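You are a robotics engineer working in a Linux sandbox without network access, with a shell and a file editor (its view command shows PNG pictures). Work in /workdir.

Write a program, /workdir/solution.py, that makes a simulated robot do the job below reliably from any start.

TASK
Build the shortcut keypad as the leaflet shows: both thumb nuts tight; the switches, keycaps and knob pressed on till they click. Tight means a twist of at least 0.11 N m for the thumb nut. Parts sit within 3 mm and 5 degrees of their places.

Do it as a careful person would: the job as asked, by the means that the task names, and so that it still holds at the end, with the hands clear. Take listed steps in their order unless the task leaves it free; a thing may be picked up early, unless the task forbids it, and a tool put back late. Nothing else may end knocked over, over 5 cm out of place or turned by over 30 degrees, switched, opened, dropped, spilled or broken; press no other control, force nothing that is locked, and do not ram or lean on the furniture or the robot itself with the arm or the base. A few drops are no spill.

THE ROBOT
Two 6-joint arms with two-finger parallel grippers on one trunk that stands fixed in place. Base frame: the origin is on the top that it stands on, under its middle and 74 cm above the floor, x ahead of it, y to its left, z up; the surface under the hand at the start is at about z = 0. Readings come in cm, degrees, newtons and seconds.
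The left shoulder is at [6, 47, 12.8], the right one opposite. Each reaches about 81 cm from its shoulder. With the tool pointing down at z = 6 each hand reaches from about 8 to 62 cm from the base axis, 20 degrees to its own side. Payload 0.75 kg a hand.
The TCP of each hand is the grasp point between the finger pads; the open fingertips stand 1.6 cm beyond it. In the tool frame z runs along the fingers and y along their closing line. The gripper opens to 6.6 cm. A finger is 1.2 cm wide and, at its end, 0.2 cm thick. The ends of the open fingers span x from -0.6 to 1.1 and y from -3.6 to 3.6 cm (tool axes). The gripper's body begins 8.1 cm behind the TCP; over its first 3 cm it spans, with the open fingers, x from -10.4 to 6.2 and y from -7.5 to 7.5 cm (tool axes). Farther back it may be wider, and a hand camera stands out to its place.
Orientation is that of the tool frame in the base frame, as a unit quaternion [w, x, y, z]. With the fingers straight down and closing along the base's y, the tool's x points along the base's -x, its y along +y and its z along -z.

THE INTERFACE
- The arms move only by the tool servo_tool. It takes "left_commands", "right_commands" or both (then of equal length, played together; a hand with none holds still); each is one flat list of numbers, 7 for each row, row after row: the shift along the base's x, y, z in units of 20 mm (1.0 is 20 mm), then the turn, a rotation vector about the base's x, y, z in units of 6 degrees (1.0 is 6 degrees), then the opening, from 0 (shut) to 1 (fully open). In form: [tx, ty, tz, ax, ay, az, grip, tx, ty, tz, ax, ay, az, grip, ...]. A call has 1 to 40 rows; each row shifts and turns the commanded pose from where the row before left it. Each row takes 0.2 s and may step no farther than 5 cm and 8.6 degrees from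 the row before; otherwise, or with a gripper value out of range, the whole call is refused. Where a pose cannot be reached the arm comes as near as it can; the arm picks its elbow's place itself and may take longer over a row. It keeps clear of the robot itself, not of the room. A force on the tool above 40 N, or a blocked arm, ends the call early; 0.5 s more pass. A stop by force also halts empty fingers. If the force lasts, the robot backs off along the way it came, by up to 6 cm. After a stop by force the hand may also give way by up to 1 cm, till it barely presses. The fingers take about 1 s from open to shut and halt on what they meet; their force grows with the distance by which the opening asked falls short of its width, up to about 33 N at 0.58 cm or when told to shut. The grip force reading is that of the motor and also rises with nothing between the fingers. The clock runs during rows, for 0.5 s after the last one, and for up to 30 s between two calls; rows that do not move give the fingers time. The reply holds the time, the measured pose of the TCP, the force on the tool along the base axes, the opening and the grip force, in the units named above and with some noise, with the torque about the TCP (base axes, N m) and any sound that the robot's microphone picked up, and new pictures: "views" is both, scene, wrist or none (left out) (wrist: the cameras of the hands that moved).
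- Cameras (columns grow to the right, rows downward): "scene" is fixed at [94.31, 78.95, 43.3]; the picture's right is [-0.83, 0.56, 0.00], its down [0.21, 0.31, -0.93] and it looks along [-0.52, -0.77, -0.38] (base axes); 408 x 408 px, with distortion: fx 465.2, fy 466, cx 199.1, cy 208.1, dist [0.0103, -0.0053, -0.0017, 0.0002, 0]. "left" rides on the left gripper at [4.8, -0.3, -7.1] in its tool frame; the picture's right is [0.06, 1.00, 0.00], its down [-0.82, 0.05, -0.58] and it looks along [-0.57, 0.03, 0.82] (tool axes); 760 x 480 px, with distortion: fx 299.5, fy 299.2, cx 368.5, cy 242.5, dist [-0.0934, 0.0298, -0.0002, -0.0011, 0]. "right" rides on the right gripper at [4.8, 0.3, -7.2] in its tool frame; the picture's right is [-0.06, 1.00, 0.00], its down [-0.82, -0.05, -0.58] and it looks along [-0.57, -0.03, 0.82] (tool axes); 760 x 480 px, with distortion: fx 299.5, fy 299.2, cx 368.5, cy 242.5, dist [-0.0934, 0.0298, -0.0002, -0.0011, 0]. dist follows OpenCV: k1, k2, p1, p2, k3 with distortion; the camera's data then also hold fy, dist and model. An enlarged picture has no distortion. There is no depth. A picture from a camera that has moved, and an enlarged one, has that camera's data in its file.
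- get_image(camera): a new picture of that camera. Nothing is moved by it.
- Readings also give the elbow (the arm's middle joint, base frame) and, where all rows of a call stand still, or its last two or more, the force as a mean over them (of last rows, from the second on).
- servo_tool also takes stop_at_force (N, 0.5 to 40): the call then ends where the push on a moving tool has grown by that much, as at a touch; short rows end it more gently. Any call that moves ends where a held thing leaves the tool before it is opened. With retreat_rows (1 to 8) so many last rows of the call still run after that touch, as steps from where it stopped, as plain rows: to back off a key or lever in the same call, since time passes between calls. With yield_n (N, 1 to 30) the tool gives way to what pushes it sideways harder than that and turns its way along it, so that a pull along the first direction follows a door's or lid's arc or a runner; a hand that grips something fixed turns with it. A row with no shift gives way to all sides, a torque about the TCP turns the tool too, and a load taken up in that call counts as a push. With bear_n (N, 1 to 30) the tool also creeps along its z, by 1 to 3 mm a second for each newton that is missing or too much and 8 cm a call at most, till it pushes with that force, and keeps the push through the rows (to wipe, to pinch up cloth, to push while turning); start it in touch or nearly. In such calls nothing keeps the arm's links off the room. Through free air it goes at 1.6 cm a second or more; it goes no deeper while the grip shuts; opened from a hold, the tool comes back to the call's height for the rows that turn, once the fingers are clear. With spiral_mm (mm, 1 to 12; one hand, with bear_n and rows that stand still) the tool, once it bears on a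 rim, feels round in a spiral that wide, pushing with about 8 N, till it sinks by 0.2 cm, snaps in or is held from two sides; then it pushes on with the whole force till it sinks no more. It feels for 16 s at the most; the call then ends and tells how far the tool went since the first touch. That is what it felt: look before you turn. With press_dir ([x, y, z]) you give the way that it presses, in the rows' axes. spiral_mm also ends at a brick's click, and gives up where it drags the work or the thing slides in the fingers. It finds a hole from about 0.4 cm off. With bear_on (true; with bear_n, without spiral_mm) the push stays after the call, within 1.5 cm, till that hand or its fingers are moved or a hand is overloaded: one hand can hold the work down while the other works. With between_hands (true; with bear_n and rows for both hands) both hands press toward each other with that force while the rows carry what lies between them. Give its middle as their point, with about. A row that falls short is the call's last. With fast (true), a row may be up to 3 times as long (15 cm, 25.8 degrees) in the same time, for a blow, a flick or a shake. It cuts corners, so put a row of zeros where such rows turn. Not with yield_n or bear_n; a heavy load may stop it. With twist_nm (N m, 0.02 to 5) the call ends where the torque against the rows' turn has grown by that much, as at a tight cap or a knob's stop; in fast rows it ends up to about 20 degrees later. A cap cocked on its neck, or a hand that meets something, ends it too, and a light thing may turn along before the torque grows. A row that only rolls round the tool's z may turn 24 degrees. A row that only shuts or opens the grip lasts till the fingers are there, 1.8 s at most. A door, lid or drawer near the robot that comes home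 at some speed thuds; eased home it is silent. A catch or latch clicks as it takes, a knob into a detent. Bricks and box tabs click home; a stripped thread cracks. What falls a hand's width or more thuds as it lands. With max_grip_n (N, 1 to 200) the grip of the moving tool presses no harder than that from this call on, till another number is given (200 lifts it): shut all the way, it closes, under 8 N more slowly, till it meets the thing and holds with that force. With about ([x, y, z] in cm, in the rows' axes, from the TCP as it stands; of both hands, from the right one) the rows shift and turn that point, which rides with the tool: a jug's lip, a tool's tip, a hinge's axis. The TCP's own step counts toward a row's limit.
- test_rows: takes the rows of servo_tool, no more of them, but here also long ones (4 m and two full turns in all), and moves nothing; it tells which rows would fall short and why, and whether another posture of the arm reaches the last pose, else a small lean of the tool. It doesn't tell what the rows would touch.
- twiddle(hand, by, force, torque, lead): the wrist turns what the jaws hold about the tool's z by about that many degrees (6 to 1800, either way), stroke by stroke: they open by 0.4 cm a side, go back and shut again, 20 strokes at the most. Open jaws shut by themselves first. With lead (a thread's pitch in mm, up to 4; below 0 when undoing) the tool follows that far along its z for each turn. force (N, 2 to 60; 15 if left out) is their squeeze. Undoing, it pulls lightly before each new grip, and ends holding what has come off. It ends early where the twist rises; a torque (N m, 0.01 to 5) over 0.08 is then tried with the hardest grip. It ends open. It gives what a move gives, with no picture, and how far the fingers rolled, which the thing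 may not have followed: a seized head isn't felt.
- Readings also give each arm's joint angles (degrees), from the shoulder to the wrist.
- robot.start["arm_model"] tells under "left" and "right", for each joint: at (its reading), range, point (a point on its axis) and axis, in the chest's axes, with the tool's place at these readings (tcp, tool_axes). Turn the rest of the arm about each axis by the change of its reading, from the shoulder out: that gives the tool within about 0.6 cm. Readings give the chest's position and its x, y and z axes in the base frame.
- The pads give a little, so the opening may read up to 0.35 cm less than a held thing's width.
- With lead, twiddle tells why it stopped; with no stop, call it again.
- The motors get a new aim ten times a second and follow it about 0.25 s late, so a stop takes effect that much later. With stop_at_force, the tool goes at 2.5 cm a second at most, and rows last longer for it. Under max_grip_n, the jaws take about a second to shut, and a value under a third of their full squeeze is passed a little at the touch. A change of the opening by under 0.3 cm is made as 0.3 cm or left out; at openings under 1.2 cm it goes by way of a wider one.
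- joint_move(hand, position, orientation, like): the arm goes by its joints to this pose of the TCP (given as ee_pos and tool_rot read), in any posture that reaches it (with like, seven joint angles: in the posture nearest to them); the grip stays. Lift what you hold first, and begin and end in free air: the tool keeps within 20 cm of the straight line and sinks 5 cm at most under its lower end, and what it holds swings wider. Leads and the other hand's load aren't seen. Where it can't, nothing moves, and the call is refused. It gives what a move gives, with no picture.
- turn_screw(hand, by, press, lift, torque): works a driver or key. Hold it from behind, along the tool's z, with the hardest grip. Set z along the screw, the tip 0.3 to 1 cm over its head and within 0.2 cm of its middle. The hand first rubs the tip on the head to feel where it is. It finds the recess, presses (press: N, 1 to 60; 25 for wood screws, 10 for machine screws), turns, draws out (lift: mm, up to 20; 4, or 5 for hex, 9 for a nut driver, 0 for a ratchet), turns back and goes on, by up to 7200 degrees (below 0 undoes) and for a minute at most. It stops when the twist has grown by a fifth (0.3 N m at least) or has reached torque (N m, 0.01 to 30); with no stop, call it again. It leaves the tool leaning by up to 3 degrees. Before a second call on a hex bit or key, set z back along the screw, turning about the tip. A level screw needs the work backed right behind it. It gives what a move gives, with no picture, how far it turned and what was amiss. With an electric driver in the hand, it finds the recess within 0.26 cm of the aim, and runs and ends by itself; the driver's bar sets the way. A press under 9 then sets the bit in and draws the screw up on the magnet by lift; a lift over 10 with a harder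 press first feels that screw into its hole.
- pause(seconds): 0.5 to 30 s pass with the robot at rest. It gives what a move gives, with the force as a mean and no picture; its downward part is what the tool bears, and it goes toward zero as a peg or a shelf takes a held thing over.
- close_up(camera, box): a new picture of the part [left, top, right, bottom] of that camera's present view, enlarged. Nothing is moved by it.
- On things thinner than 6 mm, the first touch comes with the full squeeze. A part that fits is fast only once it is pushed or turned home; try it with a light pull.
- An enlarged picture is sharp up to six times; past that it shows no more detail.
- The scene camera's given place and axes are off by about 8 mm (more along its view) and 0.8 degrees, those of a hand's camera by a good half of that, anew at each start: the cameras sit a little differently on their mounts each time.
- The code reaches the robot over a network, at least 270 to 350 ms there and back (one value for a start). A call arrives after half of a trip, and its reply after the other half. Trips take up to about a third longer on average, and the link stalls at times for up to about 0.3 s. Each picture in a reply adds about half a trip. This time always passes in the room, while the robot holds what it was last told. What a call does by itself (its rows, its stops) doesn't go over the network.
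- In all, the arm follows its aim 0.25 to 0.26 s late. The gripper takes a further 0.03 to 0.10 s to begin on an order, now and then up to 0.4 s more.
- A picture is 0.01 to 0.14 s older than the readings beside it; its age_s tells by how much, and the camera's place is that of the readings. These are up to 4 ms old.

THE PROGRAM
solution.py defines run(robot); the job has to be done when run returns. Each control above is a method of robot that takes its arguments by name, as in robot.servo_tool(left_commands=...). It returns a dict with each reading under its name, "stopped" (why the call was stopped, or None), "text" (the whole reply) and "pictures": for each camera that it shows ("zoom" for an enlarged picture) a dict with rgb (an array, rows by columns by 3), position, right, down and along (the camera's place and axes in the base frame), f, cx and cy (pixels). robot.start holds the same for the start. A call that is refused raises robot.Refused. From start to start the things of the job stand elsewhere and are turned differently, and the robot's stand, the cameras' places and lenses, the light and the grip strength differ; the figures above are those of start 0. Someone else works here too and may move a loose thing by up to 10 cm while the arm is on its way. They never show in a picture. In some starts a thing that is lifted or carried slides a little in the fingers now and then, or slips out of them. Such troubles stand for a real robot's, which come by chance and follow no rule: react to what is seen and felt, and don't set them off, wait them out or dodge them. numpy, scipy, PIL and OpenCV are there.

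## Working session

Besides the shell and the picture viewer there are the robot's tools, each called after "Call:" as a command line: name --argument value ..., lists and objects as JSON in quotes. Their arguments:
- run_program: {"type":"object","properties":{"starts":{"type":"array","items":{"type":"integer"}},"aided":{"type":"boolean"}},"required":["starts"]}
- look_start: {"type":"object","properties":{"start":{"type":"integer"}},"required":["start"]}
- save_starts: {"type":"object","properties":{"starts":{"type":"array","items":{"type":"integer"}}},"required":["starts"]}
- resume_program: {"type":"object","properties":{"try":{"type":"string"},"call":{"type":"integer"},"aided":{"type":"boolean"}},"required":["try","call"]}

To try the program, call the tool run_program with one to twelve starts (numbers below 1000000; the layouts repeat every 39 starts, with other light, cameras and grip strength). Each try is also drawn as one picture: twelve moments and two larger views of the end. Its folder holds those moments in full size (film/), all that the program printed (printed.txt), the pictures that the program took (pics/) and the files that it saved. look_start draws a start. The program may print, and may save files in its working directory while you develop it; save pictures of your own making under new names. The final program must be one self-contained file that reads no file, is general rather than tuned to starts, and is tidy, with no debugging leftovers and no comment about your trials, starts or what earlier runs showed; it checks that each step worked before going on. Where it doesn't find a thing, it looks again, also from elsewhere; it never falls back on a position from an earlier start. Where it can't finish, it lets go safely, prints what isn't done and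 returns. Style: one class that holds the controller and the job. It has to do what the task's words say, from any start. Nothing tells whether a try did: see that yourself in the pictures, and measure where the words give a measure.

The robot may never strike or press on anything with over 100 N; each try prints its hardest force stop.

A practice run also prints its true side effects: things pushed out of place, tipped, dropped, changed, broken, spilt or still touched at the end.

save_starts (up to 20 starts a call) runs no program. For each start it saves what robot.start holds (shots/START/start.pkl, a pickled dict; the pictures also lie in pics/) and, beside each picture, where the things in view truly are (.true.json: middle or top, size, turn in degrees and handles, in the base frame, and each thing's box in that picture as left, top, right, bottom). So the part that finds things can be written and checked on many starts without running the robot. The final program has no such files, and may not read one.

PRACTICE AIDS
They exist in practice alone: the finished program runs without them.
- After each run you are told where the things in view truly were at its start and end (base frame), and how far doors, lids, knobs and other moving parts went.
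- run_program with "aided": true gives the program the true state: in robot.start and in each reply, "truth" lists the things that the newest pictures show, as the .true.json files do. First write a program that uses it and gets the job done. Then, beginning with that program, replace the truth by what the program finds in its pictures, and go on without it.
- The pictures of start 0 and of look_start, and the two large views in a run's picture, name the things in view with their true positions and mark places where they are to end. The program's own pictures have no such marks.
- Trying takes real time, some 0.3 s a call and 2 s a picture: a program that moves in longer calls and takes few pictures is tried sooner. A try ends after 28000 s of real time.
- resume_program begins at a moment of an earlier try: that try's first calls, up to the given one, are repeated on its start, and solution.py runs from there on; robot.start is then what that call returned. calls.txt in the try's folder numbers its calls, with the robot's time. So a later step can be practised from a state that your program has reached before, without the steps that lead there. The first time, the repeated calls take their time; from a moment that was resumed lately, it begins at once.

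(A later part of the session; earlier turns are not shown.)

```bash
cd /workdir; ls; wc -l src/*
```

```text
__pycache__
dev
pics
runs
shots
solution.py
src
start0
    128 src/a_geometry.py
    106 src/b_shapes.py
    225 src/c_vision.py
     71 src/d_layout.py
     59 src/dev_hooks.py
    311 src/e_control.py
    672 src/f_job.py
      0 src/old
     99 src/x_log.py
   1671 totalwc: src/old: Is a directory
```

```bash
cd /workdir; cat src/a_geometry.py src/b_shapes.py src/c_vision.py
```

```text
"""Builds the shortcut keypad with two arms, finding every part by fitting its shape to the hand cameras' pictures.

Lengths are in cm. A pose is a 4 x 4 matrix. A part's frame lies in the middle of its underside, with z up and,
for the long parts, x toward the knob's end.
"""
from itertools import cycle, islice, product
from types import SimpleNamespace as Record

import cv2
import numpy as np
from numpy.linalg import inv, norm
from scipy.ndimage import label, minimum_filter, minimum_filter1d
from scipy.spatial import ConvexHull
from scipy.spatial.transform import Rotation

UP = np.array([0, 0, 1.0])
DOWN = np.diag([-1.0, 1, -1])
FINGERTIP, PAD_MIDDLE, ROLL_AXIS = 1.6, 0.33, 0.08


# ---------------------------------------------------------------- poses

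def turn(vector):
    """The rotation matrix of a rotation vector."""
    return cv2.Rodrigues(np.asarray(vector, float))[0]


def turn_of(rotation):
    return Rotation.from_matrix(rotation).as_rotvec()


def pose(position=(0, 0, 0), rotation=None):
    matrix = np.eye(4)
    matrix[:3, 3] = position
    if rotation is not None:
        matrix[:3, :3] = rotation
    return matrix


def flat(x=0.0, y=0.0, z=0.0, yaw=0.0):
    return pose((x, y, z), turn(UP * np.radians(yaw)))


def yaw_of(frame):
    return np.degrees(np.arctan2(frame[1, 0] - frame[0, 1], frame[0, 0] + frame[1, 1]))


def lean_of(frame):
    return np.degrees(np.arccos(np.clip(abs(frame[2, 2]), 0, 1)))


def raised(frame, height):
    return pose(UP * height) @ frame


def carry(frame, points):
    return np.asarray(points, float) @ frame[:3, :3].T + frame[:3, 3]


def between(first, second):
    """Shift and turn from one pose to another, in the first one's axes."""
    change = inv(first) @ second
    return np.r_[change[:3, 3], turn_of(change[:3, :3])]


def stepped(frame, change):
    return frame @ pose(change[:3], turn(change[3:]))


def wrap(angle, period=360):
    return (angle + period / 2) % period - period / 2


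def righting(axis):
    """The smallest rotation vector that stands an axis upright."""
    across = np.cross(axis, UP)
    return across * np.arctan2(norm(across), axis[2]) / (norm(across) + 1e-12)


def facing(yaw, tilt=0.0):
    """A tool pointing down whose camera looks toward yaw; a positive tilt swings the wrist that way too."""
    return turn(UP * np.radians(yaw)) @ turn((0, np.radians(tilt), 0)) @ DOWN


def pinching(point, yaw, tilt=0.0, across=PAD_MIDDLE):
    """The tool pose that has the fingertips at a point: their middle, or another spot across their width."""
    return pose(point, facing(yaw, tilt)) @ flat(-across, 0, -FINGERTIP)


def levelled(frame, z):
    return flat(*frame[:2, 3], z, yaw_of(frame))


# ---------------------------------------------------------------- the arm

UPPER_ARM, FOREARM, HAND_LENGTH = np.array([5.955, 0, 30]), 30.0, 19.97
FULL_OPENING = 6.6
ROLL_LIMIT = 166


def chain(shoulder, joints):
    """The tool's pose and the Jacobian at these joint angles."""
    links = (UP * 0, UPPER_ARM, UP * FOREARM, UP * 0, UP * 0, UP * HAND_LENGTH)
    rotation, point, points, axes = np.eye(3), shoulder, [], []
    for axis, angle, link in zip(np.eye(3)[[2, 1, 1, 2, 1, 2]], joints, links):
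        points.append(point)
        axes.append(rotation @ axis)
        rotation = rotation @ turn(axis * angle)
        point = point + rotation @ link
    return pose(point, rotation), np.vstack([np.cross(axes, point - np.array(points)).T, np.transpose(axes)])


def arm_angles(wrist):
    """Waist, shoulder and elbow angles for wrist positions measured from the shoulder."""
    upper, crook = norm(UPPER_ARM), np.arctan2(UPPER_ARM[0], UPPER_ARM[2])
    x, y, z = np.moveaxis(wrist, -1, 0)
    bend = np.arccos(np.clip((x * x + y * y + z * z - upper ** 2 - FOREARM ** 2) / (2 * upper * FOREARM), -1, 0.995))
    rise = np.arctan2(np.hypot(x, y), z) - np.arctan2(FOREARM * np.sin(bend), upper + FOREARM * np.cos(bend))
    return np.arctan2(y, x), rise - crook, bend + crook


def joints_for(shoulder, tool):
    waist, rise, bend = arm_angles(tool[:3, 3] - HAND_LENGTH * tool[:3, 2] - shoulder)
    rest = (turn(UP * waist) @ turn((0, rise + bend, 0))).T @ tool[:3, :3]
    return np.array([waist, rise, bend, np.arctan2(rest[1, 2], rest[0, 2]), np.arccos(rest[2, 2]),
                     np.arctan2(rest[2, 1], -rest[2, 0])])


# ---------------------------------------------------------------- shapes: lists of convex solids and flat marks

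def oblong(length, width, z, x=0.0, y=0.0):
    return np.array([(x + a * length / 2, y + b * width / 2, z) for a, b in ((1, 1), (-1, 1), (-1, -1), (1, -1))])


def circle(diameter, z, x=0.0, y=0.0, sides=24):
    angle = (np.arange(sides) + 0.5) * 2 * np.pi / sides
    return np.c_[x + diameter / 2 * np.cos(angle), y + diameter / 2 * np.sin(angle), np.full(sides, float(z))]


def rounded(length, width, radius, z):
    corner = circle(2 * radius, z, sides=16)
    return corner + np.sign(corner) * (length / 2 - radius, width / 2 - radius, 0)


def solid(paint, *rings, creases=False, hollow=False, silent=False, rough=0.0):
    """The hull of some rings, from which the true surface departs by rough.

    Each edge holds its ends, its two faces' normals and a point on its inner side.
    """
    points = np.vstack(rings)
    hull = ConvexHull(points)
    normals = hull.equations[:, :3]
    edges = [(*points[np.delete(corners, k)], normals[i], normals[j], points.mean(0))
             for i, (corners, neighbours) in enumerate(zip(hull.simplices, hull.neighbors))
             for k, j in enumerate(neighbours) if i < j and normals[i] @ normals[j] < 0.9999]
    return Record(paint=paint, planes=np.unique(hull.equations.round(5), axis=0), points=points, creases=creases,
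                  hollow=hollow, rough=rough, edges=np.array(edges)[:0 if silent else None])


def block(paint, xs, ys, zs, **options):
    return solid(paint, [(x, y, z) for x in xs for y in ys for z in zs], **options)


def mark(paint, ring, hole=False, creases=False):
    middle = ring.mean(0)
    edges = [(a, b, UP, UP * creases, a + b - middle if hole else middle) for a, b in zip(ring, np.roll(ring, -1, 0))]
    return Record(paint=paint, planes=None, points=ring, creases=creases, rough=0.0, edges=np.array(edges))


STUDS = ((8.6, 0.5), (-8.6, 0.5))
KEYS = dict(red=-5.4, yellow=-3.0, green=-0.6, blue=1.8)
KEY_PITCH, DIAL = 2.4, 5.08
STUD_TOP, PLATE_TOP, TRAY_FLOOR = 3.2, 2.3, 0.45


def case_shape():
    pieces = [block('purple', (-10.18, 10.18), (-2.685, 2.685), (0.2, 0.45))]
    for x, y in STUDS:
        end = np.sign(x)
        pieces += [block('purple', (end * 9.81, end * 10.18), (-2.685, 2.685), (0.2, 1.8), creases=True),
                   block('purple', (end * 5.56, end * 5.87), (-1.15, 1.15), (0.45, 1), creases=True),
                   solid('purple', circle(1.4, 0.45, x, y, 12), circle(1.4, 1.6, x, y, 12)),
                   solid('grey', *(circle(d, z, x, y, 12) for d, z in ((0.62, 1.6), (0.62, 2.98), (0.38, STUD_TOP))))]
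        for side in (-1, 1):
            pieces += [block('purple', (end * 1.61, end * 9.81), (side * 2.315, side * 2.685), (0.2, 1.8), creases=True),
                       block('purple', (end * 3.61, end * 5.56), (side * 0.84, side * 1.15), (0.45, 1), creases=True)]
    return pieces


def board_shape():
    return [block('green', (-9.58, 9.58), (-2.13, 2.13), (0, 0.16)),
            *(mark('green', circle(0.69, 0.16, x, y, 12), hole=True) for x, y in STUDS),
            *(mark('green', circle(0.3, 0.16, x, 0, 8), hole=True) for x in KEYS.values()),
            solid('grey', oblong(1.2, 1.2, 0.16, DIAL), oblong(1.2, 1.2, 0.9, DIAL), silent=True),
            solid('grey', circle(0.6, 0.9, DIAL, 0, 12), circle(0.6, 1.78, DIAL, 0, 12), silent=True)]


def plate_shape():
    return [block('white', (-10.2, 10.2), (-2.695, 2.695), (0, 0.5), silent=True), mark('white', oblong(20.4, 5.39, 0.5)),
            *(mark('white', oblong(1.425, 1.425, 0.5, x), hole=True) for x in (*KEYS.values(), DIAL)),
            *(mark('white', circle(0.68, 0.5, x, y, 12), hole=True) for x, y in STUDS)]


def finger_shape(side):
    """One finger about its inner face: the blade that shows as an outline, and the knuckle that only hides things."""
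    blade = np.vstack([oblong(1.0, 0.175, 1.6, 0.333, 0.08), oblong(4.96, 2.61, -5.4, -0.29, 2.025)])
    knuckle = [(x, y, z) for x in (-3, 2.3) for y, z in ((1.3, -1.2), (4, -2), (5, -7), (1.3, -7))]
    return [solid('dark', blade * (1, side, 1)), solid('dark', np.multiply(knuckle, (1, side, 1)), silent=True)]


FINGERS = {side: finger_shape(side) for side in (-1, 1)}
SHAPES = dict(
    case=case_shape(), board=board_shape(), plate=plate_shape(),
    weight=[solid('brass', oblong(11, 1.6, 0), oblong(11, 1.6, 0.94), oblong(10.88, 1.48, 1.0))],
    tray=[solid('grey', rounded(23.4, 21.4, 1.27, 0), rounded(24, 22, 1.27, 1.16), hollow=True)],
    leaflet=[solid('grey', oblong(42, 19.3, 0, -21, 9.65), oblong(42, 0.2, 26.5, -21, 13.6))],
    nut=[solid('dark', circle(2.43, 0.4), circle(2.43, 1.4), rough=0.07)],
    knob=[solid('orange', circle(2.38, 0), circle(2.38, 1.59), circle(2.06, 1.7))],
    switch=[solid('dark', oblong(1.35, 1.35, 0), oblong(1.35, 1.35, 0.5)),
            solid('dark', oblong(1.558, 1.558, 0.5), oblong(1.558, 1.558, 0.834), oblong(1.243, 1.243, 1.105), creases=True),
            mark('red', oblong(0.72, 0.72, 1.13)), block('red', (-0.2, 0.2), (-0.2, 0.2), (1.1, 1.5), silent=True)],
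    **{colour: [solid(colour, oblong(1.766, 1.766, 0), oblong(1.766, 1.766, 0.79), oblong(1.446, 1.446, 1.172), creases=True)]
       for colour in KEYS})


def hiding(shape):
    """A shape that covers what lies behind it but has no outline of its own to be fitted."""
    return [Record(**{**vars(piece), 'edges': piece.edges[:0]}) for piece in shape]


def jaws(tool, opening):
    return [(shape, tool @ flat(0, side * opening / 2)) for side, shape in FINGERS.items()]


# ---------------------------------------------------------------- pictures

HUES = dict(purple=(268, 30, 0.37), green=(140, 35, 0.37), red=(0, 17, 0.5), yellow=(47, 14, 0.7), blue=(200, 25, 0.4),
            orange=(26, 12, 0.75), brass=(40, 22, 0.75))


def view_of(picture):
    rgb = cv2.GaussianBlur(picture['rgb'].astype(np.float32) / 255, (0, 0), 0.7)
    lens = np.array([[picture['f'], 0, picture['cx']], [0, picture.get('fy', picture['f']), picture['cy']], [0, 0, 1]])
    axes = Rotation.from_matrix(np.transpose([picture['right'], picture['down'], picture['along']])).as_matrix()
    return Record(rgb=rgb, hsv=cv2.cvtColor(rgb, cv2.COLOR_RGB2HSV), lens=lens, size=np.array(rgb.shape[1::-1]), maps={}, blockers=[],
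                  dist=np.array(picture.get('dist', np.zeros(5)), float), pose=pose(picture['position'], axes))


def likeness(paint, hsv):
    """Grows by about one from the surroundings to a surface of this paint."""
    hue, saturation, value = np.moveaxis(hsv, -1, 0)
    if paint in HUES:
        middle, span, vivid = HUES[paint]
        return (np.clip(2.5 - 1.5 * np.abs(wrap(hue - middle)) / span, 0, 1)
                * np.clip((saturation - 0.22) / (vivid - 0.22), 0, 1) * np.clip(value / 0.06 - 1, 0, 1))
    if paint == 'dark':
        return -1.4 * np.log(value + 0.03)
    if paint == 'grey':
        return np.clip((0.36 - saturation) / 0.15, 0, 1) * np.clip(value / 0.1 - 1, 0, 1)
    return 2 * np.log(value * (1 - saturation) + 0.05)


def paint_map(view, paint):
    if paint not in view.maps:
        view.maps[paint] = likeness(paint, view.hsv).astype(np.float32)
    return view.maps[paint]


def project(view, points):
    """Pixels of points given in the camera's frame."""
    x, y = (points[:, :2] / np.maximum(points[:, 2:], 0.3)).T
    k1, k2, p1, p2, k3 = view.dist
    r = np.minimum(x * x + y * y, 4)
    scale = 1 + r * (k1 + r * (k2 + r * k3))
    bent = np.c_[x * scale + 2 * p1 * x * y + p2 * (r + 2 * x * x), y * scale + p1 * (r + 2 * y * y) + 2 * p2 * x * y]
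    return bent * np.diag(view.lens)[:2] + view.lens[:2, 2]


def rays(view, pixels):
    pixels = np.asarray(pixels, float).reshape(-1, 1, 2)
    plain = cv2.undistortPointsIter(pixels, view.lens, view.dist, None, None, (cv2.TERM_CRITERIA_COUNT, 12, 0))[:, 0]
    return np.c_[plain, np.ones(len(plain))]


def in_frame(view, pixels, border=4):
    return (pixels > border).all(-1) & (pixels < view.size - 1 - border).all(-1)


def lookup(image, pixels):
    pixels = pixels.astype(np.float32)
    return cv2.remap(image, pixels[..., 0], pixels[..., 1], cv2.INTER_LINEAR, borderMode=cv2.BORDER_REPLICATE)


def first_hits(directions, bodies):
    """Depth, body number and paint of the first solid that each ray from the camera meets."""
    depth, owner = np.full(len(directions), np.inf), np.full(len(directions), -1)
    paint = np.full(len(directions), '', 'U8')
    for index, (shape, place) in enumerate(bodies):
        local, eye = directions @ place[:3, :3], inv(place)[:3, 3]
        for piece in shape:
            if piece.planes is not None:
                slope = piece.planes[:, :3] @ local.T + 1e-12
                reach = -(piece.planes[:, :3] @ eye + piece.planes[:, 3])[:, None] / slope
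                enter, leave = np.where(slope < 0, reach, 0).max(0), np.where(slope > 0, reach, np.inf).min(0)
                surface = leave if piece.hollow else enter
                hit = (enter < leave) & (surface < depth)
                depth[hit], owner[hit], paint[hit] = surface[hit], index, piece.paint
    return depth, owner, paint


def outline(view, bodies, others, spacing=5.0):
    """Points along the visible edges of some bodies, with their pixels and outward normals in the picture."""
    parts = []
    for index, (shape, place) in enumerate(bodies):
        eye = inv(place)[:3, 3]
        for piece in shape:
            start, end, first, second, inner = piece.edges.transpose(1, 0, 2)
            front = [((eye - start) * normal).sum(1) > 0 for normal in (first, second)]
            crease = front[0] & front[1] & piece.creases & ((first * second).sum(1) < 0.95)
            use = (front[0] != front[1]) | crease
            start, end, inner = (carry(place, points[use]) for points in (start, end, inner))
            count = np.clip(norm(project(view, start) - project(view, end), axis=1) / spacing, 1, 80).astype(int)
            k = np.repeat(np.arange(len(start)), count)
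            share = (np.arange(len(k)) - np.repeat(np.cumsum(count) - count, count) + 0.5) / count[k]
            parts.append((start[k] + share[:, None] * (end - start)[k], (end - start)[k], inner[k], crease[use][k],
                          *(np.full(len(k), value) for value in (index, piece.planes is None, piece.paint, piece.rough))))
    columns = [np.concatenate(column) for column in zip(*parts)]
    shown = (columns[0][:, 2] > 1) & in_frame(view, project(view, columns[0]))
    if not shown.any():
        return None
    point, along, inner, crease, owner, marked, paint, rough = (column[shown] for column in columns)
    at = project(view, point)
    tangent = project(view, point + 1e-3 * along) - at
    normal = tangent[:, ::-1] * (1, -1) / (norm(tangent, axis=1, keepdims=True) + 1e-12)
    normal *= np.sign(((at - project(view, point + 1e-3 * (inner - point))) * normal).sum(1))[:, None]
    hits = first_hits(rays(view, np.vstack([at - 2.5 * normal, at, at + 3 * normal])), [*bodies, *others])
    depth, whose, seen = (hit.reshape(3, -1) for hit in hits)
    free = depth > point[:, 2] - 0.05
    keep = free[1] & (whose[0] == owner) & (free[2] | (whose[2] == owner))
    keep &= crease | marked | ((seen[0] == paint) & (seen[2] != paint))
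    if not (keep & ~crease).any():
        return None
    return Record(point=point[keep], at=at[keep], normal=normal[keep], paint=paint[keep], crease=crease[keep],
                  slop=(rough * view.lens[0, 0] / point[:, 2])[keep])


def painted(view, samples, pixels):
    found = np.zeros(pixels.shape[:-1], np.float32)
    for paint in set(samples.paint):
        rows = samples.paint == paint
        found[rows] = lookup(paint_map(view, paint), pixels[rows])
    return found


def best_shift(view, samples, reach):
    """The shift of a whole outline that best puts its paints inside it and other colours outside."""
    grid = np.arange(-20, 21) * reach / 20
    shifts = np.stack(np.meshgrid(grid, grid), -1).reshape(-1, 2)
    at, gap = samples.at[:, None] + shifts, (2 + reach / 12) * samples.normal[:, None]
    score = np.clip(painted(view, samples, at - gap) - painted(view, samples, at + gap), -1, 1)[~samples.crease].mean(0)
    score = cv2.GaussianBlur(score.reshape(41, 41), (0, 0), 1).ravel()
    return shifts[np.argmax(score - 0.04 * (shifts ** 2).sum(1) / reach ** 2)]


def edge_offsets(view, samples, reach):
    """For each outline point: how far along its normal the picture shows a fitting edge, and how clearly."""
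    steps = np.arange(-reach - 2.5, reach + 2.51, 0.5)
    at = samples.at[:, None] + steps[:, None] * samples.normal[:, None]
    aside = 1.5 * samples.normal[:, None, ::-1] * (1, -1)
    rgb = sum(lookup(view.rgb, at + k * aside) for k in (-1, 0, 1)) / 3
    like = painted(view, samples, at)
    slope = norm(rgb[:, 6:-2] - rgb[:, 2:-6], axis=2)
    middle = slope[:, 1:-1]
    drop = np.where(samples.crease[:, None], 0.5 * (reach < 5), np.minimum(like[:, :-10] - like[:, 10:], 1))
    peaks = (middle >= slope[:, :-2]) & (middle > slope[:, 2:])
    score = np.sqrt(middle) * drop * peaks * (1 - 0.5 * (steps[5:-5] / reach) ** 2)
    best, rows = score.argmax(1), np.arange(len(score))
    before, peak, after = (slope[rows, best + k] for k in range(3))
    offset = steps[5 + best] + 0.25 * np.clip((before - after) / (before - 2 * peak + after - 1e-9), -1, 1)
    return offset, np.clip(score[rows, best] / 0.2, 0, 1) * (score[rows, best] > 0.04)


def fit(view, group, guess, spread, others=(), search=0, reaches=(12, 8, 5, 3, 2.5, 2), prior=None):
    """Lays a rigid group of (shape, place) onto the picture's edges; all poses are in the camera's frame.

    spread tells how far the prior may be off, in cm and degrees along the group's axes. The result's share is the
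    part of the outline that the picture confirms.
    """
    prior = guess if prior is None else prior
    stiffness = np.diag(1 / np.r_[spread[:3], np.radians(spread[3:])] ** 2)
    place = guess
    for reach in (0,) * bool(search) + tuple(reaches):
        samples = outline(view, [(shape, place @ at) for shape, at in group], others)
        if samples is None:
            return Record(pose=guess, share=0.0, count=0, samples=None)
        if reach:
            offset, trust = edge_offsets(view, samples, reach + round(np.median(samples.slop)))
        else:
            offset, trust = samples.normal @ best_shift(view, samples, search), np.ones(len(samples.at))
        goal, local = samples.at + offset[:, None] * samples.normal, carry(inv(place), samples.point)
        scale, softening = (max(reach / 3, 0.6) + samples.slop, 2 if reach < 5 else 1) if reach else (4, 0)

        def miss(frame):
            return ((project(view, carry(frame, local)) - goal) * samples.normal).sum(1)

        for _ in range(4):
            errors = miss(place)
            slopes = np.transpose([(miss(stepped(place, change)) - errors) / 1e-4 for change in np.eye(6) * 1e-4])
            weight = trust / (1 + (errors / scale) ** 2) ** softening / (2 * scale) ** 2
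            curvature = slopes.T * weight @ slopes + stiffness
            pull = slopes.T @ (weight * errors) + stiffness @ between(prior, place)
            place = stepped(place, -np.linalg.solve(curvature, pull))
    samples.good = (trust > 0) & (np.abs(miss(place)) < 1.2 + samples.slop)
    return Record(pose=place, share=samples.good[~samples.crease].mean(), count=int(samples.good.sum()), samples=samples,
                  doubt=np.sqrt(np.diag(inv(curvature))))


def clear_of_fingers(view):
    """A picture that is 1 wherever the camera sees past its own fingers."""
    if 'clear' not in view.maps:
        clear = np.ones(view.size[::-1], np.float32)
        for shape, place in view.blockers:
            for piece in shape:
                points = carry(place, np.linspace(piece.points[:, None], piece.points, 8).reshape(-1, 3))
                pixels = project(view, points[(norm(points[:, :2], axis=1) < 2 * points[:, 2])])
                if len(pixels):
                    cv2.fillConvexPoly(clear, cv2.convexHull(pixels.astype(np.int32)), 0)
        view.maps['clear'] = clear
    return view.maps['clear']


def scan(view, group, middle, radius, yaws, step):
    """Slides a group's outline over a level patch of the room. Gives the few places that suit it best."""
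    to_camera, rows = inv(view.pose), []
    grid = np.stack(np.meshgrid(*[np.arange(-7, 8) * step] * 2, [0]), -1).reshape(-1, 3)
    count = np.ceil(radius / step / 15 - 0.5)
    for tile in product(*[np.arange(-count, count + 1) * 15 * step] * 2, [0]):
        for yaw in yaws:
            centre = np.add(middle, tile)
            samples = outline(view, [(shape, to_camera @ flat(*centre, yaw) @ at) for shape, at in group], [], 4)
            if samples is None:
                continue
            use = np.flatnonzero(~samples.crease)
            use = use[::len(use) // 70 + 1]
            probes, normal = Record(paint=samples.paint[use]), samples.normal[use, None]
            points = samples.point[use, None] + grid @ to_camera[:3, :3].T
            at = project(view, points.reshape(-1, 3)).reshape(len(use), -1, 2)
            gap = normal * (1.5 + np.abs(((at - samples.at[use, None]) * normal).sum(2)).max(1) / 18)[:, None, None]
            seen = lookup(clear_of_fingers(view), at + gap) * lookup(clear_of_fingers(view), at - gap) * in_frame(view, at)
            contrast = np.clip(painted(view, probes, at - gap) - painted(view, probes, at + gap), -1, 1)
            score = (contrast * seen).sum(0) / np.maximum(seen.sum(0), max(0.7 * len(use), 20))
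            rows.append(np.c_[score, centre + grid, np.full(len(grid), yaw)])
    rows, spots = np.vstack([np.zeros((0, 5)), *rows]), []
    rows = rows[(rows[:, 0] > 0.12) & (norm(rows[:, 1:4] - middle, axis=1) < radius)]
    while len(rows) and len(spots) < 7:
        best = rows[rows[:, 0].argmax()]
        spots.append(flat(*best[1:]))
        rows = rows[norm(rows[:, 1:3] - best[1:3], axis=1) > 6 * step]
    return spots
```

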